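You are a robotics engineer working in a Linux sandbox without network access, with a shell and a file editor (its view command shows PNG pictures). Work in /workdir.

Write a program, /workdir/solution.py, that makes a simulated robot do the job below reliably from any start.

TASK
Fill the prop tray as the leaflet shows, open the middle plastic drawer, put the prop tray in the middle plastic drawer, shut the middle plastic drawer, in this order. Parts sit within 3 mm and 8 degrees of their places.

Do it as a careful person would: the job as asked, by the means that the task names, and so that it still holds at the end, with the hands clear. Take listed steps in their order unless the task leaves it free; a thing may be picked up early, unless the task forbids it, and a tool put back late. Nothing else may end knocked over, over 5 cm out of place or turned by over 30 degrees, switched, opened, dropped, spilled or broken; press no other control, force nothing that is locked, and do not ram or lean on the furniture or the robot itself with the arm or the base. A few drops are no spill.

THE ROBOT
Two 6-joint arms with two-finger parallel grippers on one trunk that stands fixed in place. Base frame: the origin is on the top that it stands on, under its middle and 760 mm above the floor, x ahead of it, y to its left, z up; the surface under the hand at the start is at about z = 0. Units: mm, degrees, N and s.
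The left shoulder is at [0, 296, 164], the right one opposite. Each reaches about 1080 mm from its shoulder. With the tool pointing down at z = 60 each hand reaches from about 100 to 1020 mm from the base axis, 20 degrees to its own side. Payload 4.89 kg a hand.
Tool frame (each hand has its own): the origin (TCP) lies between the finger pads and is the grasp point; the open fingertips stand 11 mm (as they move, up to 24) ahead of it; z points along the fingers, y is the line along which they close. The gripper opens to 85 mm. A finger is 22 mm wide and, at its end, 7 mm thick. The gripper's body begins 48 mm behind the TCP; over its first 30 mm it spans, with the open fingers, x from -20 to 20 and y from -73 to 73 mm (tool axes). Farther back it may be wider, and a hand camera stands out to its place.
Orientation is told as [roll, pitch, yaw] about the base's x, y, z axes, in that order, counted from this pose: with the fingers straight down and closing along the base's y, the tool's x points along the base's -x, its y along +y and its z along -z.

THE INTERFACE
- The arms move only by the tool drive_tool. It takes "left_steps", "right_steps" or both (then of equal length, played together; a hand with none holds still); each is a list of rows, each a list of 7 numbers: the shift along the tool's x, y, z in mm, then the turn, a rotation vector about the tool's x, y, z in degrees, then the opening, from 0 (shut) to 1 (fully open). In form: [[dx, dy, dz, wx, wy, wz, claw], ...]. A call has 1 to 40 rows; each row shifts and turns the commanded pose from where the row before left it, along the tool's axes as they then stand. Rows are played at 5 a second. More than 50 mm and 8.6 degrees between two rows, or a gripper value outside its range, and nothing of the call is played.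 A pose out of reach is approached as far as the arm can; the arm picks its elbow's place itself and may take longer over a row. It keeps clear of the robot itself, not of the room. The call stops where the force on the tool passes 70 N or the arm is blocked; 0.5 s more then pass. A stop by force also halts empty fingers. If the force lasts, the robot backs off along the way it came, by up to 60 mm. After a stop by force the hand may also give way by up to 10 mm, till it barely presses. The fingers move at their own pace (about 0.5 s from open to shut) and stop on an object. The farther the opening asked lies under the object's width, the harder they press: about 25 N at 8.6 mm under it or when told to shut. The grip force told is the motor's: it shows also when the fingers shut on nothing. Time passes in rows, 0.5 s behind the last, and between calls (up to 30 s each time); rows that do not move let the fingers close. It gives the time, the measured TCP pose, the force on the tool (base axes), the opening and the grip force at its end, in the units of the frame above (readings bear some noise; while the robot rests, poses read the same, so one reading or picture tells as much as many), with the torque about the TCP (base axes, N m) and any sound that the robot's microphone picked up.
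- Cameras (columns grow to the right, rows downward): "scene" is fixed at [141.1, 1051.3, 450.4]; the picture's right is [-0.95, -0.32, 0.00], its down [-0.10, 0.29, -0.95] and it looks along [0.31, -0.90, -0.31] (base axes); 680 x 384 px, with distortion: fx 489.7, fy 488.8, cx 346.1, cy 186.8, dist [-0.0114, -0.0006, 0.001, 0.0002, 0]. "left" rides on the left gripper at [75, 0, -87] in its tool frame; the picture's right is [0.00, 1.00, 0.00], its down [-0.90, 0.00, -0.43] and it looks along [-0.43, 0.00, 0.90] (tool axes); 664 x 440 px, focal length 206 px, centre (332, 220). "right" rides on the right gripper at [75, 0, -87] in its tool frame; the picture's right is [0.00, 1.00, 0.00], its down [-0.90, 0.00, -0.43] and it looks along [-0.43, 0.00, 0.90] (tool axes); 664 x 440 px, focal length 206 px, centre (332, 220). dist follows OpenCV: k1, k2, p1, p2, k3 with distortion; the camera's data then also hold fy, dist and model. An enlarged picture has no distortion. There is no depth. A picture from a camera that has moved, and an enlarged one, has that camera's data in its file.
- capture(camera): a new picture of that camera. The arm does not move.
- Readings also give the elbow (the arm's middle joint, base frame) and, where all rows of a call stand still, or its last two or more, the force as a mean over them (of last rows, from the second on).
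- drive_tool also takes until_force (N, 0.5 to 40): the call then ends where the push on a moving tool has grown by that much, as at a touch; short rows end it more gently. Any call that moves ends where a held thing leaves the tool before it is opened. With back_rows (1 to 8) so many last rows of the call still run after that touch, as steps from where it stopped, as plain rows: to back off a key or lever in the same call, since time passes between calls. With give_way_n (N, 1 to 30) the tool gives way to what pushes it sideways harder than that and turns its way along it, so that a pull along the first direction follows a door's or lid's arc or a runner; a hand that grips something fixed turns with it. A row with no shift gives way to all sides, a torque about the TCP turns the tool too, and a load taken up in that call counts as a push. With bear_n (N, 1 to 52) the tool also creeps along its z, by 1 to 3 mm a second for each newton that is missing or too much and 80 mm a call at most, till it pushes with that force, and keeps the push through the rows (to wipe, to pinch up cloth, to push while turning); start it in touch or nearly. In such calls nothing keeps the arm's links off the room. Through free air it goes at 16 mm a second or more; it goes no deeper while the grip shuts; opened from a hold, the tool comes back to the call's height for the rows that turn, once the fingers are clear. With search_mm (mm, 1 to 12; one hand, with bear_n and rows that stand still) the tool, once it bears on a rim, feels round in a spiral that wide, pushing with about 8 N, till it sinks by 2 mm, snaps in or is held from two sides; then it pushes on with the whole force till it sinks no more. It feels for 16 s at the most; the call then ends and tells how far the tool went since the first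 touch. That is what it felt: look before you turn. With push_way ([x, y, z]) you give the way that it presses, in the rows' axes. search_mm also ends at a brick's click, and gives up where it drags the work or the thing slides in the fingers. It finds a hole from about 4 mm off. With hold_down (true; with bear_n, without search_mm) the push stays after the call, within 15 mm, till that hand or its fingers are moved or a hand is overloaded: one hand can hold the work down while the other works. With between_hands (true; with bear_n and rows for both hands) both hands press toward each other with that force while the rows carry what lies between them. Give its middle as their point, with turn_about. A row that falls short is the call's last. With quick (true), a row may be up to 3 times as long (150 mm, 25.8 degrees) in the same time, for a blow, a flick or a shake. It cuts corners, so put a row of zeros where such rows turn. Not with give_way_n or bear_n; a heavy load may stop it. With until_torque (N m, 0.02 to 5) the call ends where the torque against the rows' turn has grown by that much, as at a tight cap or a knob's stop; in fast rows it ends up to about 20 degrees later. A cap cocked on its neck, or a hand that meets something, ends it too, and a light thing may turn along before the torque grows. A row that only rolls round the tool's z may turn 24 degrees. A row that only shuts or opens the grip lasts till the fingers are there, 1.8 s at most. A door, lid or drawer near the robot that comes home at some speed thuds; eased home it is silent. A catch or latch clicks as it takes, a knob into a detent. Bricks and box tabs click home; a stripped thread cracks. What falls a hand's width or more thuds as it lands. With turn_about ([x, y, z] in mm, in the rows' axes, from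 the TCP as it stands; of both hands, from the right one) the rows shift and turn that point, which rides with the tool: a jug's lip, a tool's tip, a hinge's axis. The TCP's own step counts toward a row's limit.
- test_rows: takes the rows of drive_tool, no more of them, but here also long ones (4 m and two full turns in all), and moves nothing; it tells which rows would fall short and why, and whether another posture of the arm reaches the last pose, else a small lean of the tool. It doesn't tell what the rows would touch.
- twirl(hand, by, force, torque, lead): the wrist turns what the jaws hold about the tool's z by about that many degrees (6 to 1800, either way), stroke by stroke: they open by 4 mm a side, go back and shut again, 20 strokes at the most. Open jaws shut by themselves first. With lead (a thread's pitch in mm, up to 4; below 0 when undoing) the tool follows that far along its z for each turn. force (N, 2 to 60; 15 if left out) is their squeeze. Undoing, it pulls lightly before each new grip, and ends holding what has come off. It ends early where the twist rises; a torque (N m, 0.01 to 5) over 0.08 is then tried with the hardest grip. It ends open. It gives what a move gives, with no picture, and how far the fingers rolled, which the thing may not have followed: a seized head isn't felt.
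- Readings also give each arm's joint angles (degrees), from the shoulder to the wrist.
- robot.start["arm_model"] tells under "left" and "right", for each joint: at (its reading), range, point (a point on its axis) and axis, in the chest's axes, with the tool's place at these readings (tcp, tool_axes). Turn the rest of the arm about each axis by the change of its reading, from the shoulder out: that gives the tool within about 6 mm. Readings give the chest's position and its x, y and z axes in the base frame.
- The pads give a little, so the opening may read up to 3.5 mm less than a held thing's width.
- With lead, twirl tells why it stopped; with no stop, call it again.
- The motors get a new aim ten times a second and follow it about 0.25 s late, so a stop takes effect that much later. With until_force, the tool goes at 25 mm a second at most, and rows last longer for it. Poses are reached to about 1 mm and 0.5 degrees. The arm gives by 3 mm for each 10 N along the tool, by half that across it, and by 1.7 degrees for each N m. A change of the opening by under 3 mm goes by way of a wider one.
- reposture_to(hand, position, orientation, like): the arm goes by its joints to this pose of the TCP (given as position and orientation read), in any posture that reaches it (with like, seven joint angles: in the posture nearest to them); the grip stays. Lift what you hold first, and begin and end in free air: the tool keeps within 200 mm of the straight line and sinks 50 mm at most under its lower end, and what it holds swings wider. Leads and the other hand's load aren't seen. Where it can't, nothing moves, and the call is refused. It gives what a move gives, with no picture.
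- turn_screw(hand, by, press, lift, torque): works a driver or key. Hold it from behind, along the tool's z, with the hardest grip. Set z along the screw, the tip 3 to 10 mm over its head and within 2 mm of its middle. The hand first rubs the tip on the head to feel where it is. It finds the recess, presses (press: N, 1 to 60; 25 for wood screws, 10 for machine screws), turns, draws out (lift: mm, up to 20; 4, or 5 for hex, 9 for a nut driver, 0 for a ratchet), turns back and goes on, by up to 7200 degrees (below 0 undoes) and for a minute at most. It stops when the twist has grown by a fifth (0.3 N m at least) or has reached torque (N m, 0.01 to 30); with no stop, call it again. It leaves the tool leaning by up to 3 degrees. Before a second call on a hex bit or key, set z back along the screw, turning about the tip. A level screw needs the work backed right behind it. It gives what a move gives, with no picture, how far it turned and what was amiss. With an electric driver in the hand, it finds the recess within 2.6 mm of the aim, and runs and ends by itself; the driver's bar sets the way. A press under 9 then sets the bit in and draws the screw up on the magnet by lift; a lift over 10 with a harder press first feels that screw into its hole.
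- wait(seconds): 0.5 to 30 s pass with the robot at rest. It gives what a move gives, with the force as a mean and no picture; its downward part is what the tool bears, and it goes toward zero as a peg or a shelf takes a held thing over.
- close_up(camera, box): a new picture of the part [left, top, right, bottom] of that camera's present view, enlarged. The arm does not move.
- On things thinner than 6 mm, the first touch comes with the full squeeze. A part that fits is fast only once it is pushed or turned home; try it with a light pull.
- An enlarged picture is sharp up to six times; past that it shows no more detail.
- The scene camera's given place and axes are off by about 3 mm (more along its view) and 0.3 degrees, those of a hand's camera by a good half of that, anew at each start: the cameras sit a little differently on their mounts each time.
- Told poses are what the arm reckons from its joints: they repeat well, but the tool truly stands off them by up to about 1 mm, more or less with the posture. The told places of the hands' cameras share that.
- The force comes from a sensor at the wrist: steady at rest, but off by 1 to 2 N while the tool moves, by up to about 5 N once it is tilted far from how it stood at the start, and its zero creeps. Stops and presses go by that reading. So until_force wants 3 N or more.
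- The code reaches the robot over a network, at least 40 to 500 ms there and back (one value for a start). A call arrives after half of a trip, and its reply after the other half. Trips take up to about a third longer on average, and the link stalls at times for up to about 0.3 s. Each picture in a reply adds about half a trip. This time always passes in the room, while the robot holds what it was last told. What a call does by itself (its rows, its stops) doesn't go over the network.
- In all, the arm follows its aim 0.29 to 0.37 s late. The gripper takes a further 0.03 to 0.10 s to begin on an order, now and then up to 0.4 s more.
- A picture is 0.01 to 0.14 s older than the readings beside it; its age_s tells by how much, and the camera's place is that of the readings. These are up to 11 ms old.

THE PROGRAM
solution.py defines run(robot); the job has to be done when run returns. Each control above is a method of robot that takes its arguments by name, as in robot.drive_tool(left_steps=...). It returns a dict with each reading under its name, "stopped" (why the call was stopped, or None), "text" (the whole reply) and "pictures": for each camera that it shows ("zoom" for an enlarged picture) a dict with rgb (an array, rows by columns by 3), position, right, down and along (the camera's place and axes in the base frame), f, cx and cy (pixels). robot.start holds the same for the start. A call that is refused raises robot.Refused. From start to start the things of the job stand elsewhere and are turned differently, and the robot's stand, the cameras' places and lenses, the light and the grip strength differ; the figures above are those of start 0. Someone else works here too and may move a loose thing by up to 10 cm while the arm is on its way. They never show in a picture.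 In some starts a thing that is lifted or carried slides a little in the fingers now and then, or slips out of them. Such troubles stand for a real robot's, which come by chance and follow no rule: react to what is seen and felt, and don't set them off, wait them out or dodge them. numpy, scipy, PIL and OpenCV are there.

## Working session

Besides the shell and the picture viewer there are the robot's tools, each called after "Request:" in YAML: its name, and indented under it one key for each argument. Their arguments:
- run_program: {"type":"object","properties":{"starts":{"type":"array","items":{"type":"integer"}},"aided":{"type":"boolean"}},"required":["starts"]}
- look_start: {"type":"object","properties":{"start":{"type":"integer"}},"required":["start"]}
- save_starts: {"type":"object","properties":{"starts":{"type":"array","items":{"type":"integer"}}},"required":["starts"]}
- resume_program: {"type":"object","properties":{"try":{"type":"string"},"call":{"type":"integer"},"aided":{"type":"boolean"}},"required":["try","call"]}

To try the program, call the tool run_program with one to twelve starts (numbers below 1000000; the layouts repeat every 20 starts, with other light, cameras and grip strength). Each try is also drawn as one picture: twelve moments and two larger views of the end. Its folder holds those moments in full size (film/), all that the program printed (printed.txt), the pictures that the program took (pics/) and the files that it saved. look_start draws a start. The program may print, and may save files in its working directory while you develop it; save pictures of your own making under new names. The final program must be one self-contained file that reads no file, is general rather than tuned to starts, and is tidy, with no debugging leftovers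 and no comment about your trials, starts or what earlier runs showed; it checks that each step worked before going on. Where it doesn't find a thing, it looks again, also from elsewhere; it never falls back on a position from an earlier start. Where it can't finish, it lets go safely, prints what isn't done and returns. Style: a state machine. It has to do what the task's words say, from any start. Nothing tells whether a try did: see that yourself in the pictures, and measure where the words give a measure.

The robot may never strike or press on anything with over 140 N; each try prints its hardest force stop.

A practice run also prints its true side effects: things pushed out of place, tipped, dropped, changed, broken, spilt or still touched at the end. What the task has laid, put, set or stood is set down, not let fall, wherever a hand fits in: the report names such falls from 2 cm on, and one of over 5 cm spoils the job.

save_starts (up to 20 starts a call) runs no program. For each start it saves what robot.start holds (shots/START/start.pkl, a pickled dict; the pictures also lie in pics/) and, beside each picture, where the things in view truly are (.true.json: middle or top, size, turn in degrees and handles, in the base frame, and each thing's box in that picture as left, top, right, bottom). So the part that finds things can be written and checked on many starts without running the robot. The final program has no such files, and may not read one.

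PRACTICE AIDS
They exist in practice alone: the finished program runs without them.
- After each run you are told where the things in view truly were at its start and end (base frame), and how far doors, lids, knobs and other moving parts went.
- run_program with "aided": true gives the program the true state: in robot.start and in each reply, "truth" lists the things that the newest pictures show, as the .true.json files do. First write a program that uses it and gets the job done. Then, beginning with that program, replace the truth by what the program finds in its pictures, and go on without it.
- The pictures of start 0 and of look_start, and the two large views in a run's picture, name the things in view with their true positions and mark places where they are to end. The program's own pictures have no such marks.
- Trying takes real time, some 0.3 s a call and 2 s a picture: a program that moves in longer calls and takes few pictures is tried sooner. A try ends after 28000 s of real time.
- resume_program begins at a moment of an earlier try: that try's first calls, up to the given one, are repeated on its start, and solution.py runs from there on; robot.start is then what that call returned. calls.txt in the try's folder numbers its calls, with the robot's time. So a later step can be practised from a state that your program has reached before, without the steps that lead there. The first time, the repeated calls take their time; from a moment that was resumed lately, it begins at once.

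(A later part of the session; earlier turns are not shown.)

```bash
cd /workdir && cat src/25_find.py src/30_arm.py
```

```text
# ---------------------------------------------------------------- finding things

CELL = 5.0
GRID = np.stack(np.meshgrid(np.arange(40, 1100, CELL), np.arange(-900, 900, CELL), [0.0], indexing="ij"), -1)[:, :, 0]


def chart(views, paint, z):
    """A map from above: where the point at height z shows the paint in every view that sees it."""
    shown, seen = np.ones(GRID.shape[:2], np.float32), np.zeros(GRID.shape[:2], bool)
    for view in views:
        pixels = view.project(GRID + z * UP)
        visible = view.sample(view.open, pixels) > 0.99
        shown = np.where(visible, np.minimum(shown, view.sample(view.paint(paint), pixels)), shown)
        seen |= visible
    return np.where(seen, shown, np.float32(0.5))


def frame(xs, ys, z, count=5):
    """Points round a level rectangle."""
    return np.vstack([box(np.linspace(*xs, count), ys, (z,)), box(xs, np.linspace(*ys, count)[1:-1], (z,))])


def scan(views, paint, inside, outside, yaws):
    """Poses that put the inside points on the paint and the outside points off it, the likeliest first."""
    probes = [(point, 1 / len(inside)) for point in inside] + [(point, -1 / len(outside)) for point in outside]
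    rim, (rows, columns) = 90, GRID.shape[:2]
    charts = {z: np.pad(chart(views, paint, z), rim) for z in {point[2] for point, _ in probes}}
    found = []
    for yaw in yaws:
        score, spin = np.zeros((rows, columns), np.float32), turn(z=yaw)
        for point, weight in probes:
            i, j = np.round(apply(spin, point)[:2] / CELL).astype(int) + rim
            score += weight * charts[point[2]][i:i + rows, j:j + columns]
        best = np.unravel_index(score.argmax(), score.shape)
        found.append((score[best], flat(*GRID[best][:2], yaw)))
    return [pose for score, pose in sorted(found, key=lambda item: -item[0]) if score > 0.3]


def best_fit(views, hulls, paint, starts, least, **options):
    """The pose that fits best from any of the starts, or None if its support is under `least`."""
    fits = [fit_outline(views, hulls, paint, start, **options) for start in starts]
    fits = [fit for fit in fits if fit.support >= least and fit.seen > 0.12]
    return max(fits, key=lambda fit: fit.support).pose if fits else None


def find_cabinet(views):
    inside = box((35, 120), (-122, -60, 0, 60, 122), (40, 160, 270))
    outside = np.vstack([box((-5,), np.linspace(-120, 120, 7), (30,)), box((20,), (-150, 150), (30, 160, 270)),
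                         box((70, 120), (-155, 155), (30, 270))])
    starts = scan(views, "white", inside, outside, range(-110, 111, 5))[:3]
    return best_fit(views, CABINET_BODY, "white", starts, 0.35, reach=25)


def find_leaflet(views):
    inside = np.vstack([box((z * 153 / 259,), np.linspace(-200, 200, 7), (z,)) for z in (10, 110, 245)])
    outside = np.vstack([box((z * 153 / 259,), (-235, 235), (z,)) for z in (10, 110, 245)]
                        + [box((-20,), np.linspace(-200, 200, 5), (10, 110))])
    starts = scan(views, "white", inside, outside, range(-90, 91, 5))[:3]
    return best_fit(views, LEAFLET_SHEET, "white", starts, 0.3, reach=25, within=3)


def find_rack(views):
    inside = box(np.linspace(-56, 56, 5), np.linspace(-56, 56, 6), (12,))
    starts = scan(views, "pale", inside, frame((-82, 82), (-78, 78), 12), range(0, 180, 6))[:4]
    return best_fit(views, RACK_BODY, "pale", starts, 0.4, reach=12)


def spine_contrast(views, tray):
    """How plainly the tray's off-centre spine shows where this pose has it."""
    strip = apply(tray, box(np.arange(13, 34), (-75, -65, -55, -45, 45, 55, 65, 75), (22,))).reshape(21, 8, 3)
    total = 0.0
    for view in views:
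        pixels = view.project(strip)
        if view.sample(view.open, pixels).min() > 0.99:
            total += np.median(view.sample(view.shades["blueness"], pixels), axis=1).std()
    return total


def fit_tray(views, start, hidden=(), slack=ON_TABLE):
    """Fit the tray's rim; the foot of its wall is lost in shadow."""
    return fit_outline(views, TRAY_BODY, "slate", start, slack, 12, hidden, above=TRAY_RIM - 1)


def find_tray(views, known=None):
    """The tray on the table.  Its outline is the same after a half turn: the spine or the known pose decides."""
    starts = scan(views, "thing", frame((-98, 98), (-80, 80), 15, 7), frame((-122, 122), (-104, 104), 15),
                  range(0, 180, 6))[:3]
    tray = best_fit(views, TRAY_BODY, "slate", starts, 0.5, reach=15)
    if tray is None:
        return None
    both = (tray, tray @ turn(z=180))
    if known is None:
        whole = [view for view in views if view.sample(view.open, view.project(apply(tray, TRAY_BODY[0]))).min() > 0.99]
        return max(both, key=lambda pose: spine_contrast(whole or views, pose))
    return max(both, key=lambda pose: pose[:3, 0] @ known[:3, 0])


def fit_toy(views, kind, start, slack=ON_TABLE, reach=8.0, hidden=()):
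    """Fit a toy's outline, all but its foot, which is lost in shadow."""
    if kind is POD:
        slack = (*slack[:5], 0)
    return fit_outline(views, kind.hulls, kind.paint, start, slack, reach, hidden, 1.2, 4 - kind.size[2] / 2)


def overlap(view, kind, pose, patch, hidden):
    """How well a pose explains a patch of paint, from 0 to 1; the blurred edge does not count."""
    cover = view.cover(kind.hulls, pose) & view.open & ~hidden
    core, halo = ndimage.binary_erosion(cover, iterations=2), ndimage.binary_dilation(cover)
    return (core & patch).sum() / max(core.sum(), 1) * (halo & patch).sum() / patch.sum()


def find_toys(views, kind, screens):
    """The poses of the toys of a kind that lie on the table; `screens` are hulls that hide or mimic them."""
    found, height = [], kind.size[2] / 2
    for view in views:
        hidden = view.cover(screens, grow=1)
        paint = ndimage.binary_fill_holes(ndimage.binary_closing(view.paint(kind.paint))) & view.open & ~hidden
        _, labels, stats, _ = cv2.connectedComponentsWithStats(paint.astype(np.uint8))
        for label in np.flatnonzero(stats[1:, cv2.CC_STAT_AREA] >= 20) + 1:
            patch = labels == label
            spots = view.lift(np.argwhere(patch)[:, ::-1], height + kind.points[:, 2].mean())[:, :2]
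            middle, area = spots.mean(axis=0), cv2.contourArea(cv2.convexHull(spots.astype(np.float32)))
            if not 0.25 < area / (kind.size[0] * kind.size[1]) < 2.5 or length(middle) > 1100:
                continue
            axis = np.linalg.eigh(np.cov(spots.T))[1][:, 1]
            for extra in {360: (0, 180), 180: (0, 60, 120), 1: (0,)}[kind.period]:
                start = flat(*middle, np.degrees(np.arctan2(axis[1], axis[0])) + extra, height)
                fit = fit_toy([view], kind, start, reach=14, hidden=screens)
                merit = fit.support * overlap(view, kind, fit.pose, patch, hidden)
                if merit > 0.5:
                    steepness = (view.pose[2, 3] - height) / apart(view.pose, fit.pose)
                    found.append((merit * steepness * min(fit.seen, 0.5), fit.pose))
    poses = []
    for _, pose in sorted(found, key=lambda item: -item[0]):
        if all(apart(pose, other) > 35 for other in poses):
            poses.append(pose)
    return poses


def top_face(kind):
    return (kind.points[kind.points[:, 2] > 0],)


def fit_divider(views, kind, start, slack=(3, 3, 0, 0, 0, 2), reach=4.0, hidden=()):
    """Fit the bright top face of a divider that stands on edge."""
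    lines = apply(start, box(np.linspace(-0.4, 0.4, 15) * kind.size[0], np.arange(-24, 25) * reach / 12, (10,)))
    profile = sum(np.median(view.sample(view.shades["blueness"], view.project(lines.reshape(15, -1, 3))), axis=0) for view in views)
    ridge = -ndimage.gaussian_filter1d(profile, 15 / reach, order=2)[12:-12]
    start = start @ shift(y=(ridge.argmax() - 12) * reach / 12)
    return fit_outline(views, top_face(kind), "blueness", start, slack, reach, hidden, 0.6)


def find_dividers(view, rack):
    """The kinds and poses of the dividers that stand in the rack."""
    found = []
    for y in (-45, 0, 45):
        for kind in (LONG, SHORT):
            fit = fit_divider([view], kind, rack @ shift(0, y, 22), reach=6)
            if fit.support > 0.8 and fit.seen > 0.7:
                found.append((kind, fit.pose))
                break
    return found


# ---------------------------------------------------------------- the arms and what they keep clear of

def cross(a, b):
    return np.array([a[1] * b[2] - a[2] * b[1], a[2] * b[0] - a[0] * b[2], a[0] * b[1] - a[1] * b[0]])


def balls(points, radius):
    """Rows of x, y, z and radius."""
    return np.column_stack([points, np.broadcast_to(radius, len(points))])


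def moved(pose, spheres):
    return balls(apply(pose, spheres[:, :3]), spheres[:, 3])


def hand_balls(gap):
    """The gripper with its camera, in the tool's frame."""
    half, tip, knuckle = gap / 2, tip_reach(gap), -68 - gap / 4
    finger = [(7, half + 3.5, tip - 4, 4), (4, half + 6.5, tip - 13, 7), (4, half + 6.5, tip - 27, 7),
              (8, half + 8, tip - 47, 12), (6, half + 22, tip - 50, 10),
              (5, half / 2 + 41, (tip - 50 + knuckle) / 2, 11), (3, 54 + gap / 12, knuckle, 13)]
    body = [(0, -18, -78, 27), (0, 18, -78, 27), (0, 0, -118, 41), (0, 0, -150, 41), (0, 0, -182, 42),
            (0, 0, -214, 42), (82, 0, -101, 24), (52, 0, -116, 14), (-42, 0, -96, 20), (-42, 0, -116, 20)]
    return np.array([(a * x, b * y, z, r) for x, y, z, r in finger for a in (-1, 1) for b in (-1, 1)] + body)


class Arm:
    """One arm, worked out as a right arm (the left one is its mirror image)."""

    def __init__(self, model, chest):
        points = np.array(model["point"]) + chest
        across = np.array(model["axis"][1])
        self.base = points[0]
        self.mirror = np.array([1.0, -np.sign(self.base[1]), 1.0])
        sideways = (points - self.base) @ across
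        planar = points - np.outer(sideways, across)
        self.shoulder_side, self.elbow_side, self.wrist_side = np.abs(sideways[[1, 3, 5]])
        self.upper, self.fore = length(planar[3] - planar[1]), length(planar[4] - planar[3])
        to_tcp = np.array(model["tcp"]) + chest - points[5]
        self.wrist, self.tool = abs(to_tcp @ model["axis"][5]), abs(to_tcp @ model["axis"][6])
        self.limits = np.delete(np.array(model["range"], float), 2, axis=0) + (2, -2)
        self.limits[2, 0], self.limits[4] = 10, (20, 145)  # short of stretching out and of folding the wrist up

    def posture(self, pose):
        """The arm as balls with its tool at this pose, and the least travel left in a joint; None if out of reach."""
        x, z = pose[:3, 0] * self.mirror, pose[:3, 2] * self.mirror
        hub = (pose[:3, 3] - self.base) * self.mirror - self.tool * z
        radius = np.hypot(hub[0], hub[1])
        if radius < self.wrist_side + 30:
            return None
        pan = np.arctan2(hub[1], hub[0]) - np.arcsin(self.wrist_side / radius)
        out, side = np.array([np.cos(pan), np.sin(pan), 0.0]), np.array([-np.sin(pan), np.cos(pan), 0.0])
        link = unit(cross(z, side))
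        wrist = hub - self.wrist * link
        r, h = wrist @ out, wrist[2]
        cosine = (r * r + h * h - self.upper ** 2 - self.fore ** 2) / (2 * self.upper * self.fore)
        if abs(cosine) > 1:
            return None
        bend = np.arccos(cosine)
        lean = np.arctan2(r, h) - np.arctan2(self.fore * np.sin(bend), self.upper + self.fore * cosine)
        joints = np.degrees([pan, lean, bend, lean + bend + np.arctan2(link[2], link @ out),
                             np.arccos(z @ side), np.arctan2(cross(link, -x) @ z, link @ -x)])
        travel = min((joints - self.limits[:, 0]).min(), (self.limits[:, 1] - joints).min())
        elbow = self.upper * (np.sin(lean) * out + np.cos(lean) * UP)
        knee = r * out + h * UP + self.elbow_side * side
        chain = np.vstack([
            balls([hub, hub - 22 * z, (hub + wrist) / 2, wrist - 20 * link, (wrist + knee) / 2, knee - 20 * side], 50),
            balls(np.linspace(knee, elbow + self.elbow_side * side, 8), (46, 46, 46, 46, 46, 46, 52, 70)),
            balls(np.linspace(elbow, 0 * UP, 6) + self.shoulder_side * side, (78, 58, 58, 58, 58, 78)),
            balls([0 * UP, -100 * UP], 78)])
        return balls(chain[:, :3] * self.mirror + self.base, chain[:, 3]), travel


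def spacing(first, second):
    """The least room between two sets of balls."""
    return (np.linalg.norm(first[:, None, :3] - second[:, :3], axis=2) - first[:, 3:] - second[:, 3]).min()


class Solid:
    """A convex obstacle."""
    FACETS = np.array([unit(v) for v in itertools.product(range(-2, 3), repeat=3) if 2 in np.abs(v)])

    def __init__(self, points, pose=np.eye(4)):
        self.normals = np.vstack([self.FACETS, ConvexHull(points).equations[:, :3]]) @ pose[:3, :3].T
        self.offsets = (apply(pose, points) @ self.normals.T).max(axis=0)

    def spacing(self, spheres):
        return ((spheres[:, :3] @ self.normals.T - self.offsets).max(axis=1) - spheres[:, 3]).min()


CAMERA_POSTS = {"post": box((50, 225), (-780, -600), (0, 530)),  # they stand by the robot's trunk
                "boom": box((-200, 100), (-45, 45), (0, 150))}
CLUTTER_TOP = 68.0  # nothing loose on the table is higher
NO_LOAD = np.zeros((0, 4))


def lean_and_twist(pose):
    """A tool's pose as a turn about the upright, followed by a lean (a rotation vector)."""
    axis = cross(-UP, pose[:3, 2])
    lean = unit(axis) * np.degrees(np.arctan2(length(axis), -pose[2, 2]))
    return lean, yaw_of(turn(*-lean) @ pose @ DOWN)


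def shares(rows, ease=0):
    """How much of a way is done after each row; easing in and out takes so many rows more."""
    count = int(max(np.ceil(rows), 1)) + ease
    paces = np.minimum(np.minimum(np.arange(count) + 1, count - np.arange(count)), ease + 1)
    return np.cumsum(paces) / paces.sum()


def blend(start, goal, share):
    return shift(*(goal - start)[:3, 3] * share) @ start @ turn(*rotation_of(inverse(start) @ goal) * share)


def straight(start, goal, step=30.0, angle=7.0):
    """Poses from start (left out) to goal."""
    return [blend(start, goal, share) for share in shares(max(apart(start, goal) / step, askew(start, goal) / angle))]


def swing(start, goal, centre, long_way):
    """Poses that lead round a centre from start (left out) to goal, easing in and out."""
    ends = []
    for pose in (start, goal):
        x, y, _ = pose[:3, 3] - centre
        lean, twist = lean_and_twist(pose)
        ends.append(np.array([np.hypot(x, y), np.arctan2(y, x), pose[2, 3], twist, *lean]))
    change = ends[1] - ends[0]
    change[3] = wrap(change[3]) - long_way * np.copysign(360, wrap(change[3]))
    far = length(change[:3] * (1, max(ends[0][0], ends[1][0]), 1))
    poses = []
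    for share in shares(max(far / 40, (abs(change[3]) + length(change[4:])) / 8), 1):
        radius, bearing, z, twist, *lean = ends[0] + share * change
        poses.append(shift(centre[0] + radius * np.cos(bearing), centre[1] + radius * np.sin(bearing), z)
                     @ turn(*lean) @ turn(z=twist) @ DOWN)
    return poses


class Room:
    """Tells where one hand may be, with its fingers as they stand and what it holds, and finds it a way."""

    def __init__(self, arm, other_arm, solids, gap=FULL_GAP, load=NO_LOAD):
        self.arm, self.other_arm, self.solids = arm, other_arm, list(solids)
        self.hand = np.vstack([hand_balls(gap), load])

    def lowest(self, pose):
        return (self.hand[:, :3] @ pose[2, :3] - self.hand[:, 3]).min() + pose[2, 3]

    def raised(self, pose, floor):
        return shift(z=max(0.0, floor - self.lowest(pose))) @ pose

    def clearance(self, pose):
        """The least room round hand and arm; the arm is asked for more, since it is known less well."""
        posture = self.arm.posture(pose)
        if posture is None:
            return -np.inf
        (arm, travel), hand = posture, moved(pose, self.hand)
        body = np.vstack([hand, arm + (0, 0, 0, 5)])
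        return min(3 * travel, spacing(body, self.other_arm) - 20, spacing(hand, arm[6:]), spacing(arm[:6], arm[14:]),
                   (arm[:6, 2] - arm[:6, 3]).min() - CLUTTER_TOP, *(solid.spacing(body) for solid in self.solids))

    def allows(self, poses, margin=8.0, floor=-np.inf):
        return all(self.lowest(pose) >= floor and self.clearance(pose) >= margin for pose in poses)

    def route(self, start, goal, floor=CLUTTER_TOP):
        """Poses that lead up, over and down from start to goal, as low as there is room; None if there are none."""
        if self.clearance(goal) < 0:
            return None
        tightest = min(self.clearance(start), self.clearance(goal), 24.0)
        margin = max(min(tightest / 2, tightest - 2), -15.0)
        twists = [lean_and_twist(pose)[1] for pose in (start, goal)]
        detours = [[]] + [[flat(x, np.copysign(y, self.arm.base[1]), twist) @ DOWN for twist in twists]
                          for x, y in ((360, 170), (420, 0))]
        for stops, extra in itertools.product(detours, (6, 60, 140, 240, 330)):
            corners = [self.raised(pose, floor + extra) for pose in (start, *stops, goal)]
            path, descent = straight(start, corners[0]), straight(corners[-1], goal)
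            if not self.allows(path + descent, margin):
                continue
            for a, b in zip(corners, corners[1:]):
                legs = (swing(a, b, self.arm.base, long_way) for long_way in (False, True))
                leg = next((leg for leg in legs if self.allows(leg, margin, floor)), None)
                if leg is None:
                    break
                path += leg
            else:
                return path + descent
        return None
```

```bash
cd /workdir && cat src/40_rig.py && sed -n 1,330p src/50_job.py
```

```text
# ---------------------------------------------------------------- driving the robot

class Rig:
    """The robot, with its latest readings."""

    def __init__(self, robot):
        self.robot, self.reading = robot, robot.start
        self.arms = {hand: Arm(robot.start["arm_model"][hand], robot.start["chest position"]) for hand in HANDS}
        self.mount = dict.fromkeys(HANDS, MOUNT)
        self.opening = dict.fromkeys(HANDS, FULL_GAP)

    def pose(self, hand):
        pose = shift(*self.reading[hand + "_position"])
        pose[:3, :3] = Rotation.from_euler("xyz", self.reading[hand + "_orientation"], degrees=True).as_matrix()
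        return pose @ DOWN

    def gap(self, hand):
        return float(np.clip(self.reading[hand + "_finger_gap"], 0, FULL_GAP))

    def force(self, hand):
        return np.array(self.reading[hand + "_contact_force"])

    def follow(self, hand, poses, **options):
        """Play a path.  Returns why it was stopped, or None."""
        steps = [inverse(a) @ b for a, b in zip([self.pose(hand)] + poses, poses)]
        rows = [[*map(float, step[:3, 3]), *map(float, rotation_of(step)), self.opening[hand] / FULL_GAP]
                for step in steps]
        for first in range(0, len(rows), 40):
            self.reading = self.robot.drive_tool(**{hand + "_steps": rows[first:first + 40]}, **options)
            if self.reading["stopped"]:
                break
        return self.reading["stopped"]

    def move(self, hand, goal, step=15.0, **options):
        return self.follow(hand, straight(self.pose(hand), goal, step, min(step, 7.0)), **options)

    def glide(self, hand, poses, step=10.0, **options):
        """Play a path slowly, easing to a halt at its corners and wherever a call has to end."""
        path = [self.pose(hand)] + poses
        legs = [np.hstack([(b - a)[:3, 3], 4 * rotation_of(b @ inverse(a))]) / step for a, b in zip(path, poses)]
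        marks = np.cumsum([0] + [length(leg) for leg in legs])
        halts = [0, *(mark for mark, a, b in zip(marks[1:], legs, legs[1:]) if unit(a) @ unit(b) < 0.8), marks[-1]]
        for begin, end in zip(halts, halts[1:]):
            cuts = np.linspace(begin, end, int((end - begin) / 36) + 2)
            for a, b in zip(cuts, cuts[1:]):
                places = np.interp(a + (b - a) * shares(b - a, 3), marks, np.arange(len(path)) * (1 - 1e-9))
                if self.follow(hand, [blend(path[int(at)], path[int(at) + 1], at % 1) for at in places], **options):
                    return self.reading["stopped"]
        return None

    def rest(self, hand, rows=2):
        self.follow(hand, [self.pose(hand)] * rows)

    def grip(self, hand, gap):
        self.opening[hand] = float(np.clip(gap, 0, FULL_GAP))
        self.rest(hand)

    def look(self, hand, points=None):
        """A view from a hand's camera, enlarged to the given points if there are any."""
        if points is not None:
            local = apply(inverse(self.pose(hand) @ MOUNT), points)
            pixels = np.clip(LENS_CENTRE + LENS_F * local[:, :2] / np.maximum(local[:, 2:], 1), 0, 2 * LENS_CENTRE)
            share = max(((np.ptp(pixels, axis=0) / 2 + 6) / LENS_CENTRE).max(), 1 / 5)
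            if share < 0.9:
                half = LENS_CENTRE * share
                middle = np.clip((pixels.min(axis=0) + pixels.max(axis=0)) / 2, half, 2 * LENS_CENTRE - half)
                part = [int(round(v)) for v in (*(middle - half), *(middle + half))]
                return self._view(hand, self.robot.close_up(camera=hand, box=part)["pictures"]["zoom"])
        return self._view(hand, self.robot.capture(camera=hand)["pictures"][hand])

    def calibrate(self, hand):
        """Learn where the camera sits; the fingers have to be open.  Returns how well they were made out."""
        fit = fit_mount(self.robot.close_up(camera=hand, box=FINGER_BOX)["pictures"]["zoom"])
        if fit.support > 0.35:
            self.mount[hand] = fit.pose
        return fit.support

    def _view(self, hand, picture):
        return View(picture, self.mount[hand], self.gap(hand))


# ---------------------------------------------------------------- the job

@dataclass(frozen=True, eq=False)
class Place:
    """Where the leaflet has a part, in the tray's frame."""
    kind: Kind
    x: float
    y: float

    @property
    def pose(self):
        return shift(self.x, self.y, TRAY_FLOOR + self.kind.size[2] / 2)


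LEAFLET = (Place(LONG, -41, 28.8), Place(LONG, -41, -28.8),
           Place(SHORT, 64, -28.8),
           Place(EGGPLANT, -41, 0), Place(PEPPER, -41, 57.6), Place(CARROT, -41, -57.6),
           Place(BAR, 64, 0), Place(POD, 64, 57.6), Place(LEMON, 64, -57.6))

CELL_WIDTH = 54.6                                          # between two dividers
TRAVEL = 205.0                                             # how far the drawer is pulled out
HANDLE = shift(-2, 0, 186.5)                               # in the cabinet's frame, with the drawer shut
DRAWER_BODY = (box((13, 225), (-117, 117), (120, 186)),)   # likewise
TRAY_STOWED = shift(118, 0, 120.5)                         # likewise
TRAY_TAB = shift(23, 0, 30)                                # where the fingertips end when they hold the tray

REST = {"left": flat(380, 430, 0, 400) @ DOWN, "right": flat(400, -380, 0, 400) @ DOWN}
LOOKOUTS = (((340, 240, 0), (560, 215, 0)),  # rounds of x, y to the hand's own side, and twist
            ((420, 130, -45), (620, 300, 40)),
            ((400, 420, 45), (660, 110, -70)))
PATIENCE = 8  # troubles in a row that are put up with


class State(Enum):
    SURVEY = auto()
    INSPECT = auto()
    PICK = auto()
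    SET_ASIDE = auto()
    PLACE = auto()
    ADJUST = auto()
    OPEN = auto()
    STOW = auto()
    SHUT = auto()
    RECOVER = auto()
    WITHDRAW = auto()
    END = auto()


@dataclass
class Grasp:
    hand: str
    kind: Kind
    thing: np.ndarray  # the thing's pose before it is taken
    tool: np.ndarray   # the tool's pose in the thing's frame
    gap: float         # the fingers' opening on the way in
    direct: bool       # whether the thing can go to its place in this grasp


def bounds(kind, pose, margin):
    return apply(pose, block(*(np.array(kind.size) + 2 * margin)))


def load_balls(kind, pose):
    radius = max(kind.size[1:]) / 2
    reach = max(kind.size[0] / 2 - radius + 5, 0)
    return moved(pose, balls(box(np.linspace(-reach, reach, 5), (0,), (0,)), radius))


def nearest_turn(kind, pose, like):
    """Of the poses in which a thing looks the same, the one that is turned most like another."""
    return pose @ turn(z=round(yaw_of(inverse(pose) @ like) / kind.period) * kind.period)


def tool_on(kind, spin, slide=0.0, pitch=0.0, roll=0.0):
    """A tool's pose in the frame of the thing that it holds."""
    return (shift(x=kind.grip_x + slide) @ turn(z=spin) @ turn(x=roll) @ turn(y=pitch) @ DOWN
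            @ shift(z=-kind.grip_z - tip_reach(kind.width)))


def backed_off(pose, height=100.0):
    """The pose on the tool's own axis from which it comes in."""
    return pose @ shift(z=min((height - pose[2, 3]) / min(pose[2, 2], -0.3), 0))


def finger_skin(gap):
    """Points on the outside of the fingers and their links, in the tool's frame."""
    half, tip = gap / 2, tip_reach(gap)
    side = np.vstack([box((-12, 0, 12), (half + 3, half + 9), (tip,)), box((-11, 11), (half + 15,), (tip - 9, tip - 26)),
                      box((-14, 0, 14), (half + 22, half + 34), (tip - 41,)), box((-12, 12), (half + 40,), (tip - 54,))])
    return np.vstack([side, side * (1, -1, 1)])


class Job:
    def __init__(self, robot):
        self.rig = Rig(robot)
        self.views, self.surveys = [], 0
        self.cabinet = self.leaflet = self.rack = self.tray = None
        self.drawer_out = 0.0
        self.stock = {}      # kind: poses of the loose parts
        self.spares = []     # poses of the doubles that are left alone
        self.missed = []     # tool poses at which a grasp has failed
        self.filled = {}     # place: how the part lies in it
        self.nudges = dict.fromkeys(LEAFLET, 0)
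        self.place = self.grasp = None
        self.hand = "right"
        self.stowed = self.shut = False
        self.troubles = 0

    def run(self):
        steps = {State.SURVEY: self.survey, State.INSPECT: self.inspect, State.PICK: self.pick,
                 State.SET_ASIDE: self.set_aside, State.PLACE: self.put_in_place, State.ADJUST: self.adjust,
                 State.OPEN: self.open_drawer, State.STOW: self.stow, State.SHUT: self.shut_drawer,
                 State.RECOVER: self.recover, State.WITHDRAW: self.withdraw}
        state = State.SURVEY
        while state is not State.END:
            try:
                state = steps[state]()
            except (Trouble, self.rig.robot.Refused) as trouble:
                print(f"{state.name}: {trouble}")
                self.troubles += 1
                state = State.END if state is State.WITHDRAW else State.RECOVER if self.troubles < 4 else State.WITHDRAW

    # ---- moving about

    def room(self, hand, gap=None, load=NO_LOAD, without=(), other_at=None):
        solids = {name: Solid(points) for name, points in CAMERA_POSTS.items()}
        if self.leaflet is not None:
            solids["leaflet"] = Solid(LEAFLET_STAND, self.leaflet)
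        if self.cabinet is not None:
            solids["cabinet"] = Solid(CABINET_BODY[0], self.cabinet)
            for name, z in (("low handle", 102), ("handle", 183), ("top handle", 264)):
                out = self.drawer_out if name == "handle" else 0
                solids[name] = Solid(box((-18 - out, 20 - out), (-55, 55), (z - 10, z + 6)), self.cabinet)
            if self.drawer_out > 5:
                solids["drawer"] = Solid(DRAWER_BODY[0], self.cabinet @ shift(-self.drawer_out))
        other = self.rig.pose(OTHER[hand]) if other_at is None else other_at
        posture = self.rig.arms[OTHER[hand]].posture(other)
        other_arm = np.vstack([moved(other, hand_balls(FULL_GAP)), posture[0] if posture else NO_LOAD])
        return Room(self.rig.arms[hand], other_arm, (solid for name, solid in solids.items() if name not in without),
                    self.rig.gap(hand) if gap is None else gap, load)

    def free_room(self, hand, gap, **options):
        """The room that a hand has once the other one rests."""
        return self.room(hand, gap, other_at=REST[OTHER[hand]], **options)

    def can_bring(self, hand, goal, gap=FULL_GAP):
        return self.free_room(hand, gap).route(self.rig.pose(hand), goal) is not None

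    def travel(self, hand, goal, load=NO_LOAD):
        floor = 340.0 if self.cabinet is None or self.leaflet is None else CLUTTER_TOP
        path = self.room(hand, load=load).route(self.rig.pose(hand), goal, floor)
        if path is None:
            raise Trouble(f"no way for the {hand} hand")
        self.expect_free(self.rig.follow(hand, path))

    def park(self, hand):
        if apart(self.rig.pose(hand), REST[hand]) > 10:
            self.travel(hand, REST[hand])

    def bring(self, hand, goal, gap=FULL_GAP):
        """Take an empty hand to a pose, with the other one out of its way."""
        self.park(OTHER[hand])
        self.hand = hand
        if self.rig.opening[hand] != gap:
            self.rig.grip(hand, gap)
        self.travel(hand, goal)

    def hover(self, point, twists):
        """Bring a hand's camera over a point, with the TCP at that height and the first twist that there is room for."""
        for hand, twist in itertools.product((self.hand, OTHER[self.hand]), twists):
            pose = shift(*point) @ turn(z=twist) @ shift(MOUNT[0, 3]) @ DOWN
            if self.free_room(hand, FULL_GAP).allows([pose]) and self.can_bring(hand, pose):
                return self.bring(hand, pose)
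        raise Trouble("no camera can be brought to look")

    @staticmethod
    def expect_free(stopped):
        if stopped:
            raise Trouble(stopped)

    def feel_to(self, goal, step=5.0, force=5.0):
        """Move in a straight line where nothing should be in the way."""
        self.expect_free(self.rig.move(self.hand, goal, step, until_force=force))

    # ---- looking round

    def screens(self):
        blocks = [apply(self.cabinet, box((-8, 60), (side * 78, side * 160), (0, 30))) for side in (-1, 1)]
        return [apply(self.cabinet, CABINET_BODY[0]), apply(self.leaflet, LEAFLET_STAND), *blocks]

    def survey(self):
        self.views = []
        for hand in sorted(HANDS, key=lambda hand: abs(self.rig.pose(hand)[1, 3])):
            self.park(hand)
        lookouts = LOOKOUTS[0] + (LOOKOUTS[1 + self.surveys % 2] if self.troubles > 1 else ())
        self.surveys += 1
        for hand, (x, y, twist) in itertools.product(HANDS, lookouts):
            side = 1 if hand == "left" else -1
            self.bring(hand, flat(x, side * y, side * twist, 400) @ DOWN)
            if self.rig.mount[hand] is MOUNT:
                self.rig.calibrate(hand)
            self.views.append(self.rig.look(hand))
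        if self.cabinet is None or self.leaflet is None:
            self.cabinet, self.leaflet = find_cabinet(self.views), find_leaflet(self.views)
            if self.cabinet is None or self.leaflet is None:
                raise Trouble("the cabinet or the leaflet is not to be seen")
            self.locate_cabinet(self.views)
        self.rack, self.tray = find_rack(self.views), find_tray(self.views, self.tray if self.filled else None)
        if self.rack is None or self.tray is None:
            raise Trouble("the rack or the tray is not to be seen")
        wanted = {place.kind for place in LEAFLET if place not in self.filled}
        screens = [*self.screens(), apply(self.tray, box((-106, 106), (-88, 88), (0, 45)))]
        self.stock = {kind: find_toys(self.views, kind, screens) for kind in wanted if kind not in DIVIDERS}
        if wanted.intersection(DIVIDERS):
            self.hover(self.rack[:3, 3] + 300 * UP, (0, 45, -45))
            found = find_dividers(self.rig.look(self.hand, apply(self.rack, box((-75, 75), (-70, 70), (0, 35)))), self.rack)
            self.stock.update({kind: [pose for other, pose in found if other is kind] for kind in DIVIDERS})
        return State.INSPECT

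    def locate_cabinet(self, views=()):
        """Look down the cabinet's front, to learn where it stands and how far the drawer is out."""
        self.hover(apply(self.cabinet, (-17, 0, 375)), yaw_of(self.cabinet) + np.array([0, 30, -30, 60, -60, 180]))
        view = self.rig.look(self.hand)
        fit = fit_outline([view], CABINET_BODY, "white", self.cabinet, reach=25)
        print("   cabinet", np.round([*(inverse(self.cabinet) @ fit.pose)[:2, 3], yaw_of(inverse(self.cabinet) @ fit.pose), fit.support], 2))
        if views:
            self.cabinet = find_cabinet([*views, view])
        elif fit.support > 0.3:
            self.cabinet = fit.pose

    def crowding(self, points, kind, thing):
        """How many of these points no view shows to be in free air."""
        free = points[:, 2] > CLUTTER_TOP
        known = [(apply(thing, kind.points * 1.1), 0), (apply(self.rack, box((-72, 72), (-66, 66), (0, 33))), 35),
                 (apply(self.tray, box((-109, 109), (-91, 91), (0, 40))), 57)]
        for view in self.views:
            pixels = view.project(points)
            free |= view.sample(view.paint("table") & view.open, pixels) > 0.5
            for hull, top in known:
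                polygon = cv2.convexHull(view.project(hull).astype(np.float32))
                free |= (points[:, 2] > top) & [cv2.pointPolygonTest(polygon, tuple(at), False) > 0 for at in pixels]
        return int(np.sum(~free))

    # ---- filling the tray

    def over_tray(self, twist):
        """The tool's pose from which its camera sees the whole rim."""
        return flat(*self.tray[:2, 3], twist, self.tray[2, 3] + 160) @ shift(x=45) @ DOWN

    def locate_tray(self, hidden=()):
        """Look at the tray from over it, and follow it if it has been moved."""
        for _ in range(3):
            view = self.rig.look(self.hand, apply(self.tray, box((-115, 115), (-97, 97), (0, 30))))
            toys = [bounds(place.kind, self.tray @ place.pose, 0) for place in self.filled if place.kind.size[2] > 35]
            fit = fit_tray([view], self.tray, [*hidden, *toys])
            print("   tray", np.round([*(inverse(self.tray) @ fit.pose)[:2, 3], yaw_of(inverse(self.tray) @ fit.pose), fit.support, fit.seen], 2))
            if fit.support > 0.7:
                self.tray = fit.pose
                return view
            found = find_tray([self.rig.look(self.hand)], self.tray)
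            if found is None:
                break
            self.tray = found
            self.travel(self.hand, self.over_tray(lean_and_twist(self.rig.pose(self.hand))[1]))
        raise Trouble("the tray is not where it was")

    def inspect(self):
        """See how the parts lie in the tray, and choose what to do next."""
        if self.place is not None:
            twist = lean_and_twist(self.rig.pose(self.hand))[1]
            for hand, extra in itertools.product((self.hand, OTHER[self.hand]), (0, 180, 90, -90)):
                if self.can_bring(hand, self.over_tray(twist + extra)):
                    self.bring(hand, self.over_tray(twist + extra))
                    break
            view = self.locate_tray()
            count = len(self.filled)
            for place in {*self.filled, self.place}:
                self.filled.pop(place, None)
                target = self.tray @ place.pose
                if place.kind in DIVIDERS:
                    toys = [bounds(other.kind, self.tray @ other.pose, 0) for other in LEAFLET[3:count + 1]]
                    fit = fit_divider([view], place.kind, target, slack=(0.5, 3, 0, 0, 0, 2))
                else:
                    fit = fit_toy([view], place.kind, target, reach=12)
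                miss = inverse(target) @ fit.pose
                print("   sits", place.kind.name, np.round([*miss[:2, 3], yaw_of(miss), fit.support], 2))
                if fit.support > 0.45 or (place.kind in DIVIDERS and place is not self.place):
                    self.filled[place] = miss
            if len(self.filled) > count:
                self.troubles = 0
        for self.place in LEAFLET:
            if self.place not in self.filled:
                return State.PICK
            miss = self.filled[self.place]
            if self.place.kind not in DIVIDERS and self.nudges[self.place] < 3 and (
                    length(miss[:2, 3]) > 1.8 or abs(yaw_of(miss)) > 5):
                return State.ADJUST
        return State.OPEN

    def grasps(self, kind, thing):
        """Ways to take a thing, each with its cost."""
        spins = range(0, 360, 30) if kind is POD else (0, 180)
        slides = (0, -16, 16) if kind is BAR else (0,)
        leans = [(0, 0)] if kind in DIVIDERS else itertools.product((0, -20, 20, -35, 35, -50, 50), (0, -15, 15, -30, 30))
        gaps = (kind.width + 20, kind.width + 10)
        rooms = {(hand, gap): self.free_room(hand, gap) for hand in HANDS for gap in (*gaps, FULL_GAP)}
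        target = self.tray @ self.place.pose
        for (pitch, roll), spin, slide, gap in itertools.product(leans, spins, slides, gaps):
            tool = tool_on(kind, spin, slide, pitch, roll)
            pose = thing @ tool
            crowd = 0 if kind in DIVIDERS else self.crowding(apply(pose, finger_skin(gap)), kind, thing)
            again = sum(apart(pose, old) < 12 and askew(pose, old) < 12 for old in self.missed)
            for hand in HANDS:
                room = rooms[hand, gap]
                if not room.allows([pose], 5, 1) or not rooms[hand, FULL_GAP].allows([backed_off(pose)], 5):
                    continue
                ends = [target @ turn(z=extra) @ tool for extra in range(0, 360, max(kind.period, 30))]
                direct = pitch == roll == 0 and any(room.allows([end, backed_off(end)]) for end in ends)
                cost = (25 * crowd + 100 * (not direct) + 150 * again + abs(pitch) + 2 * abs(roll) + abs(slide) - gap
                        + 2 * max(0, 25 - room.clearance(pose))
                        + abs(length(pose[:2, 3] - room.arm.base[:2]) - 480) / 20 + 8 * (hand != self.hand))
                yield cost + gaps[0], Grasp(hand, kind, thing, tool, gap, direct)

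    def sight(self, kind, thing):
        """Where the thing under the hand is now."""
        view = self.rig.look(self.hand, bounds(kind, thing, 20))
        if kind in DIVIDERS:
            fit = fit_divider([view], kind, thing, reach=6)
            return fit.pose if fit.support > 0.8 else None
        near = [pose for pose in find_toys([view], kind, self.screens()) if apart(pose, thing) < 60]
```

```bash
cd /workdir && sed -n 330,620p src/50_job.py; cat build.sh dev/wrap.py lg.sh
```

```text
        near = [pose for pose in find_toys([view], kind, self.screens()) if apart(pose, thing) < 60]
        fit = fit_toy([view], kind, near[0] if near else thing, hidden=self.screens()[:2])
        return fit.pose if near or fit.support > 0.6 else None

    def choose_grasp(self, kind):
        stock = self.stock.get(kind, [])
        options = []
        for rank, thing in enumerate(stock):
            spare = any(apart(thing, pose) < 30 for pose in self.spares)
            for cost, grasp in self.grasps(kind, thing):
                if options and not grasp.direct and askew(grasp.tool, DOWN) % 180 > 1 and min(o[0] for o in options) < 100 and grasp.tool[2, 2] > -0.99:
                    break
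                options.append((cost + 15 * rank + 1000 * spare, rank, grasp))
        for cost, rank, grasp in sorted(options, key=lambda option: option[0])[:40]:
            if self.can_bring(grasp.hand, backed_off(grasp.thing @ grasp.tool)):
                print("   grasp", kind.name, grasp.hand, round(cost), grasp.direct, grasp.gap, np.round(grasp.thing[:3, 3]))
                self.spares += [pose for pose in stock if pose is not grasp.thing]
                stock.pop(rank)
                return grasp
        raise Trouble(f"no {kind.name} is in sight and in reach")

    def pick(self):
        kind, rig = self.place.kind, self.rig
        grasp = self.choose_grasp(kind)
        hand = grasp.hand
        self.bring(hand, backed_off(grasp.thing @ grasp.tool))
        thing = self.sight(kind, grasp.thing)
        if thing is not None:
            thing = nearest_turn(kind, thing, grasp.thing)
            if apart(thing, grasp.thing) > 8 or askew(thing, grasp.thing) > 8:
                self.stock[kind].insert(0, thing)
                return State.PICK
        self.missed.append(grasp.thing @ grasp.tool)
        if thing is None:
            raise Trouble(f"the {kind.name} is not where it was")
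        pose = thing @ grasp.tool
        rig.opening[hand] = grasp.gap
        self.expect_free(rig.move(hand, backed_off(pose, 90), 3))
        self.feel_to(pose)
        rig.grip(hand, 0)
        grasp.thing, grasp.tool = thing, inverse(thing) @ rig.pose(hand)
        if not max(kind.width - 6, 1.5) < rig.gap(hand) < kind.width + 5:
            raise Trouble(f"the fingers did not close on the {kind.name}")
        self.grasp = grasp
        self.missed.pop()
        self.expect_free(rig.move(hand, shift(z=12) @ rig.pose(hand), 6))
        self.expect_free(rig.move(hand, backed_off(rig.pose(hand), 110)))
        return State.PLACE if grasp.direct else State.SET_ASIDE

    def held(self):
        return load_balls(self.grasp.kind, inverse(self.grasp.tool))

    def come_down(self, pose, heights):
        """Go down to a pose in stages: each makes up for what the arm lagged behind in the one before."""
        for height in heights:
            self.feel_to(shift(z=height) @ pose)

    def set_down(self, pose):
        """Lower what is held the last bit, until it rests; let go and draw back."""
        rig, hand = self.rig, self.hand
        if rig.move(hand, shift(z=0.3) @ pose, 1.2, until_force=3):
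            rig.move(hand, shift(z=0.8) @ rig.pose(hand))
        print("   set", (rig.pose(hand) - pose)[:3, 3])
        self.let_go(3.5)

    def let_go(self, wider):
        rig, hand = self.rig, self.hand
        rig.grip(hand, rig.gap(hand) + wider)
        self.grasp = None
        self.expect_free(rig.move(hand, rig.pose(hand) @ shift(z=-50), 7))

    def set_aside(self):
        """Lay a thing that is held awkwardly on a free spot, from where it can be taken properly."""
        grasp, kind = self.grasp, self.grasp.kind
        table = np.max([view.sample(view.paint("table") & view.open, view.project(GRID)) for view in self.views], axis=0)
        space = ndimage.distance_transform_edt(table > 0.5) * CELL
        room = self.free_room(self.hand, kind.width + 10, load=self.held())
        spots = GRID[::3, ::3][space[::3, ::3] > max(kind.size[0] / 2 + 15, 60)]
        for spot in sorted(spots, key=lambda spot: length(spot - grasp.thing[:3, 3])):
            for extra in (0, 45, -45, 90, -90):
                thing = flat(*spot[:2], yaw_of(grasp.thing) + extra, kind.size[2] / 2)
                pose = thing @ grasp.tool
                proper = [thing @ tool_on(kind, spin) for spin in (0, 180)]
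                if room.allows([pose, shift(z=75) @ pose, *proper], 25):
                    self.travel(self.hand, shift(z=75) @ pose, self.held())
                    self.come_down(pose, (12,))
                    self.set_down(pose)
                    self.stock[kind].insert(0, thing)
                    return State.PICK
        raise Trouble(f"no free spot for the {kind.name}")

    def put_in_place(self):
        grasp, kind, rig, hand = self.grasp, self.grasp.kind, self.rig, self.hand
        room = self.room(hand, load=self.held())
        routes = []
        for extra in range(0, 360, max(kind.period, 30)):
            place = self.place.pose @ turn(z=extra)
            end = self.tray @ place @ grasp.tool
            if abs((place @ grasp.tool)[0, 0]) > 0.95 and room.allows([end, backed_off(end)]):
                route = room.route(rig.pose(hand), self.over_tray(lean_and_twist(end)[1]))
                routes += [(len(route), route, place)] if route else []
        if not routes:
            raise Trouble(f"no way to the tray with the {kind.name}")
        _, route, place = min(routes, key=lambda option: option[0])
        self.expect_free(rig.follow(hand, route))
        self.locate_tray([bounds(kind, rig.pose(hand) @ inverse(grasp.tool), 3)])
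        self.expect_free(rig.move(hand, shift(z=62) @ self.tray @ place @ grasp.tool))
        view = rig.look(hand, bounds(kind, rig.pose(hand) @ inverse(grasp.tool), 12))
        thing = view.tool @ inverse(grasp.tool)
        if kind in DIVIDERS:
            fit = fit_outline([view], kind.hulls, "redness", thing, (10, 0.3, 0, 0, 0, 0.3), 5, within=0.6)
        else:
            fit = fit_toy([view], kind, thing, (4, 1, 1, 0, 1, 4))
        print("   held", kind.name, np.round([*(inverse(thing) @ fit.pose)[:3, 3], *rotation_of(inverse(thing) @ fit.pose), fit.support, fit.seen], 2))
        slid = fit.support > 0.6 and (kind in DIVIDERS or apart(fit.pose, thing) > 3)
        tool = inverse(fit.pose) @ view.tool if slid else grasp.tool
        if kind in DIVIDERS:
            self.slot_in(self.tray @ place, tool)
        else:
            pose = self.clear_of_dividers(self.tray @ place @ tool, rig.gap(hand) + 3.5)
            self.come_down(pose, (26, 9))
            self.set_down(pose)
        return State.INSPECT

    def clear_of_dividers(self, pose, span):
        """The pose, raised until fingers that span so much, or else their backs, pass over the dividers."""
        lowest = self.tray[2, 3] + (17.8 if span + 13 < CELL_WIDTH else 24.8)
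        return shift(z=max(0, lowest + tip_reach(self.place.kind.width) - pose[2, 3])) @ pose

    def slot_in(self, target, tool):
        """Dip one end of a divider into its slot, slide it against the wall, level it and push it home."""
        rig, hand = self.rig, self.hand
        way = np.sign(tool[0, 0])
        corner = shift(way * self.grasp.kind.size[0] / 2, 0, -10)
        dip = way * np.degrees(7 / self.grasp.kind.size[0])

        def pose(back, height, lean, aside=0.0):
            return target @ corner @ shift(-way * back, aside, height) @ turn(y=lean) @ inverse(corner) @ tool

        self.come_down(pose(2, 0, dip), (45, 33))
        for aside in (0, 1.3, -1.3):
            self.feel_to(pose(2, 24, dip, aside), force=10)
            if not rig.move(hand, pose(2, 15, dip, aside), 2, until_force=4):
                break
        else:
            raise Trouble("the divider does not find its slot")
        self.expect_free(rig.move(hand, pose(0.7, 14.7, dip, aside), 1))
        self.expect_free(rig.move(hand, pose(-0.5, 14.4, dip, aside), 1))
        self.feel_to(pose(-0.8, 8, dip, aside), 1.5, 5)
        rig.move(hand, pose(-0.3, -2, 0, aside), 1.2, until_force=6)
        depth = (rig.pose(hand) - pose(0, 0, 0))[2, 3]
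        print("   depth", round(depth, 2), aside)
        if depth > 1.5:
            raise Trouble("the divider does not go home")
        self.let_go(10)

    def adjust(self):
        """Take hold of a toy that lies off its place, and shift it there."""
        rig, hand, kind = self.rig, self.hand, self.place.kind
        self.nudges[self.place] += 1
        target, miss = self.tray @ self.place.pose, self.filled[self.place]
        print(f"ADJUST: {kind.name}", np.round([*miss[:2, 3], yaw_of(miss)], 1))
        tool = min((tool_on(kind, spin) for spin in (0, 180)), key=lambda tool: askew(target @ tool, rig.pose(hand)))
        aside = (miss @ tool)[1, 3]
        gap = kind.width + 5 + abs(aside)
        start = self.clear_of_dividers(target @ shift(miss[0, 3], aside / 2) @ tool, gap + abs(aside))
        self.bring(hand, shift(z=62) @ start, gap)
        self.come_down(start, (26, 0))
        rig.grip(hand, kind.width - 4)
        end = at_height(target @ shift((inverse(target) @ (rig.pose(hand) - start))[0, 3]) @ tool, start[2, 3])
        self.expect_free(rig.move(hand, shift(z=6) @ rig.pose(hand), 3))
        self.come_down(end, (6,))
        self.set_down(end)
        return State.INSPECT

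    # ---- the drawer

    def handle_grasp(self):
        """A hand, and its pose on the shut drawer's handle in the cabinet's frame, that can go all the way."""
        options = []
        for hand in HANDS:
            room = self.free_room(hand, 38, without=("handle", "drawer"))
            for slope, skew, twist in itertools.product((20, 30, 40, 50), range(-40, 41, 10), (90, -90)):
                tool = HANDLE @ turn(y=slope) @ turn(z=skew) @ turn(y=-90) @ DOWN @ turn(z=twist) @ shift(z=-19)
                least = min(room.clearance(self.cabinet @ shift(-out) @ tool @ shift(z=-back))
                            for out, back in ((0, 30), (70, 0), (140, 0), (TRAVEL, 0), (TRAVEL, 40)))
                if least > 4:
                    options.append((2 * slope + abs(skew) - min(least, 20), hand, tool))
        if not options:
            raise Trouble("the drawer's handle is out of reach")
        return min(options, key=lambda option: option[0])[1:]

    def slide_drawer(self, out):
        rig = self.rig
        hand, tool = self.handle_grasp()

        def pose(travel):
            return self.cabinet @ shift(-travel, 0, -1.5 * travel / TRAVEL) @ tool

        self.bring(hand, pose(self.drawer_out) @ shift(z=-40), 38)
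        self.feel_to(pose(self.drawer_out))
        rig.grip(hand, 0)
        if not 6 < rig.gap(hand) < 15:
            raise Trouble("the fingers did not close on the drawer's handle alone")
        stopped = rig.glide(hand, [pose(out)], 5, until_force=15)
        self.drawer_out = max(0, -(inverse(self.cabinet) @ rig.pose(hand) @ inverse(tool))[0, 3])
        rig.grip(hand, 38)
        self.expect_free(rig.move(hand, rig.pose(hand) @ shift(z=-40)) or stopped)

    def open_drawer(self):
        self.locate_cabinet()
        self.slide_drawer(TRAVEL)
        return State.STOW

    def stow(self):
        rig = self.rig
        drawer = self.cabinet @ shift(-self.drawer_out)
        body = balls(box(np.linspace(-92, 92, 7), np.linspace(-74, 74, 6), (15, 40)), 15)
        options = []
        for hand, spin in itertools.product(HANDS, (90, -90)):
            tool = TRAY_TAB @ turn(z=spin) @ DOWN @ shift(z=-tip_reach(6))
            end = drawer @ TRAY_STOWED @ turn(z=-spin) @ tool
            room = self.free_room(hand, 22, without=("drawer",))
            options.append((min(room.clearance(pose) for pose in (self.tray @ tool, end, shift(z=85) @ end)), hand, spin, tool))
        least, hand, spin, tool = max(options, key=lambda option: option[0])
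        if least < 3:
            raise Trouble("no hand can take the tray to the drawer")
        self.bring(hand, drawer @ shift(110, 0, 330) @ DOWN)
        view = rig.look(hand)
        fit = fit_outline([view], DRAWER_BODY, "pale", drawer, reach=12, hidden=[apply(self.cabinet, box((-5, 330), (-135, 135), (0, 287)))], within=2)
        print("   drawer", np.round([*(inverse(drawer) @ fit.pose)[:2, 3], yaw_of(inverse(drawer) @ fit.pose), fit.support], 2))
        if fit.support < 0.3:
            raise Trouble("the drawer is not open")
        drawer = fit.pose
        self.bring(hand, self.over_tray(lean_and_twist(self.tray @ tool)[1]))
        self.locate_tray()
        rig.opening[hand] = 20
        self.expect_free(rig.move(hand, shift(z=40) @ self.tray @ tool, 12))
        self.feel_to(self.tray @ tool)
        rig.grip(hand, 0)
        tool = inverse(self.tray) @ rig.pose(hand)
        self.expect_free(rig.glide(hand, [shift(z=20) @ rig.pose(hand)], 4))
        end = drawer @ TRAY_STOWED @ turn(z=-spin)
        room = self.room(hand, load=moved(inverse(tool), body))
        self.expect_free(rig.glide(hand, room.route(rig.pose(hand), shift(*-28 * drawer[:2, 0], 85) @ end @ tool)))
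        rig.look(hand)
        self.expect_free(rig.glide(hand, [shift(z=72) @ end @ tool, shift(z=8) @ end @ tool], 5, until_force=5))
        rig.move(hand, shift(z=-6) @ end @ tool, 1, until_force=4)
        print("   stowed", (inverse(end @ tool) @ rig.pose(hand))[:3, 3])
        self.let_go(12)
        self.tray = end
        self.bring(hand, drawer @ shift(130, 0, 300) @ DOWN)
        rig.look(hand, apply(self.tray, box((-125, 125), (-110, 110), (0, 60))))
        self.stowed = True
        return State.SHUT

    def shut_drawer(self):
        self.slide_drawer(-2.5)
        self.locate_cabinet()
        self.shut = True
        return State.WITHDRAW

    # ---- when things go wrong, and the end

    def recover(self):
        rig, hand = self.rig, self.hand
        rig.look(hand)
        if self.grasp is not None and rig.gap(hand) > 1.5:
            self.expect_free(rig.move(hand, backed_off(rig.pose(hand), 110), 6))
            return State.SET_ASIDE
        self.grasp = None
        rig.grip(hand, rig.gap(hand) + 4)
        rig.move(hand, backed_off(rig.pose(hand) @ shift(z=-40)))
        rig.look(hand)
        return State.WITHDRAW if self.drawer_out else State.SURVEY

    def withdraw(self):
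        for hand in (self.hand, OTHER[self.hand]):
            self.park(hand)
        return State.END


def run(robot):
    Job(robot).run()
#!/bin/sh
# ./build.sh dev [experiment.py] | ./build.sh final
cd /workdir
if [ "$1" = final ]; then cat src/*.py | grep -v '^ *print("   ' > solution.py; else cat src/*.py dev/wrap.py $2 > solution.py; fi
python3 -c "exec(open('solution.py').read())" && wc -l solution.py


# ================= development wrapper
import sys as _sys, pickle as _pickle, traceback as _tb, time as _time
class _Spy:
    def __init__(s, robot):
        s._r = robot; s.start = robot.start; s.Refused = robot.Refused; s.n = 0; s.pics = {}; s.last = robot.start; s.truth = {}
    def __getattr__(s, name):
        f = getattr(s._r, name)
        def call(**kw):
            r = f(**kw); s.n += 1
            who = '/'.join(x.name for x in _tb.extract_stack()[:-1] if x.name not in ('_run_module_as_main','_run_code','rest','look','run','_run','<module>','follow','move','call'))[-60:]
            if 'left_position' in r: s.last = r
            if name == 'drive_tool':
                for h in HANDS:
                    if h + '_steps' in kw:
                        print(f"#{s.n} {r['time_s']} {who} {h[0]} n{len(kw[h+'_steps'])}", {k: v for k, v in kw.items() if 'steps' not in k} or '', r[h+'_position'], r[h+'_orientation'], 'F', r[h+'_contact_force'], 'T', r[h+'_wrist_torque'], 'gap', r[h+'_finger_gap'], r[h+'_grasp_force'], r['stopped'] or '', *[f'{k}:{v}' for k, v in r.items() if 'sound' in k or 'heard' in k], file=_log)
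            for k, p in r.get('pictures', {}).items():
                s.pics[s.n] = dict(p, who=who, hand=kw.get('camera'), gap=s.last.get(kw.get('camera', '') + '_finger_gap'), truth=r.get('truth'), mount=s.job.rig.mount.get(kw.get('camera')), tray=s.job.tray, cabinet=s.job.cabinet, leaflet=s.job.leaflet, place=s.job.place and LEAFLET.index(s.job.place), tool=s.job.grasp and s.job.grasp.tool)
                new = [t for t in r.get('truth') or [] if str(t) not in s.truth and 'inside' not in t['name']]
                for t in new: s.truth[str(t)] = 1
                print(f"#{s.n} pic {who}", *[(t['name'], t['centre'], t.get('yaw', t.get('now')), t.get('tilt')) for t in new], file=_log)
            return r
        return call
class _Tee:
    def write(s, t):
        _log.write(t)
        s.buf = getattr(s, 'buf', '') + t
        if s.buf.endswith('\n'):
            if not s.buf.startswith('  '): _out.write(s.buf[:200].rstrip() + '\n')
            s.buf = ''
    def flush(s): pass
def run(robot):
    global _log, _out
    _log = open('log.txt', 'w'); _out = _sys.stdout; _sys.stdout = _Tee()
    np.set_printoptions(precision=2, suppress=True, linewidth=200)
    spy = _Spy(robot); spy.job = Job(spy); t0 = _time.process_time()
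    try:
        globals().get('experiment', Job.run)(spy.job)
    except Exception:
        _tb.print_exc(file=_log); _out.write(_tb.format_exc()[-600:])
    print('  cpu', _time.process_time() - t0)
    _sys.stdout = _out; _log.close(); _pickle.dump(spy.pics, open('views.pkl', 'wb'))
#!/bin/sh
sed -e 's/; the commanded pose.*//; s/the force on the tool changed by as much as was asked/FORCE/; s/ T \[[^]]*\]//; s/stopped in row/ROW/; s/ ([a-z]* hand)//; s/{.until_force.: \([0-9.]*\)}/uf\1/; s/, / /g; s/put_in_place/put/; s/[_a-z]*main._run_code.//' /workdir/runs/$1/log.txt | cut -c1-${2:-210}
```

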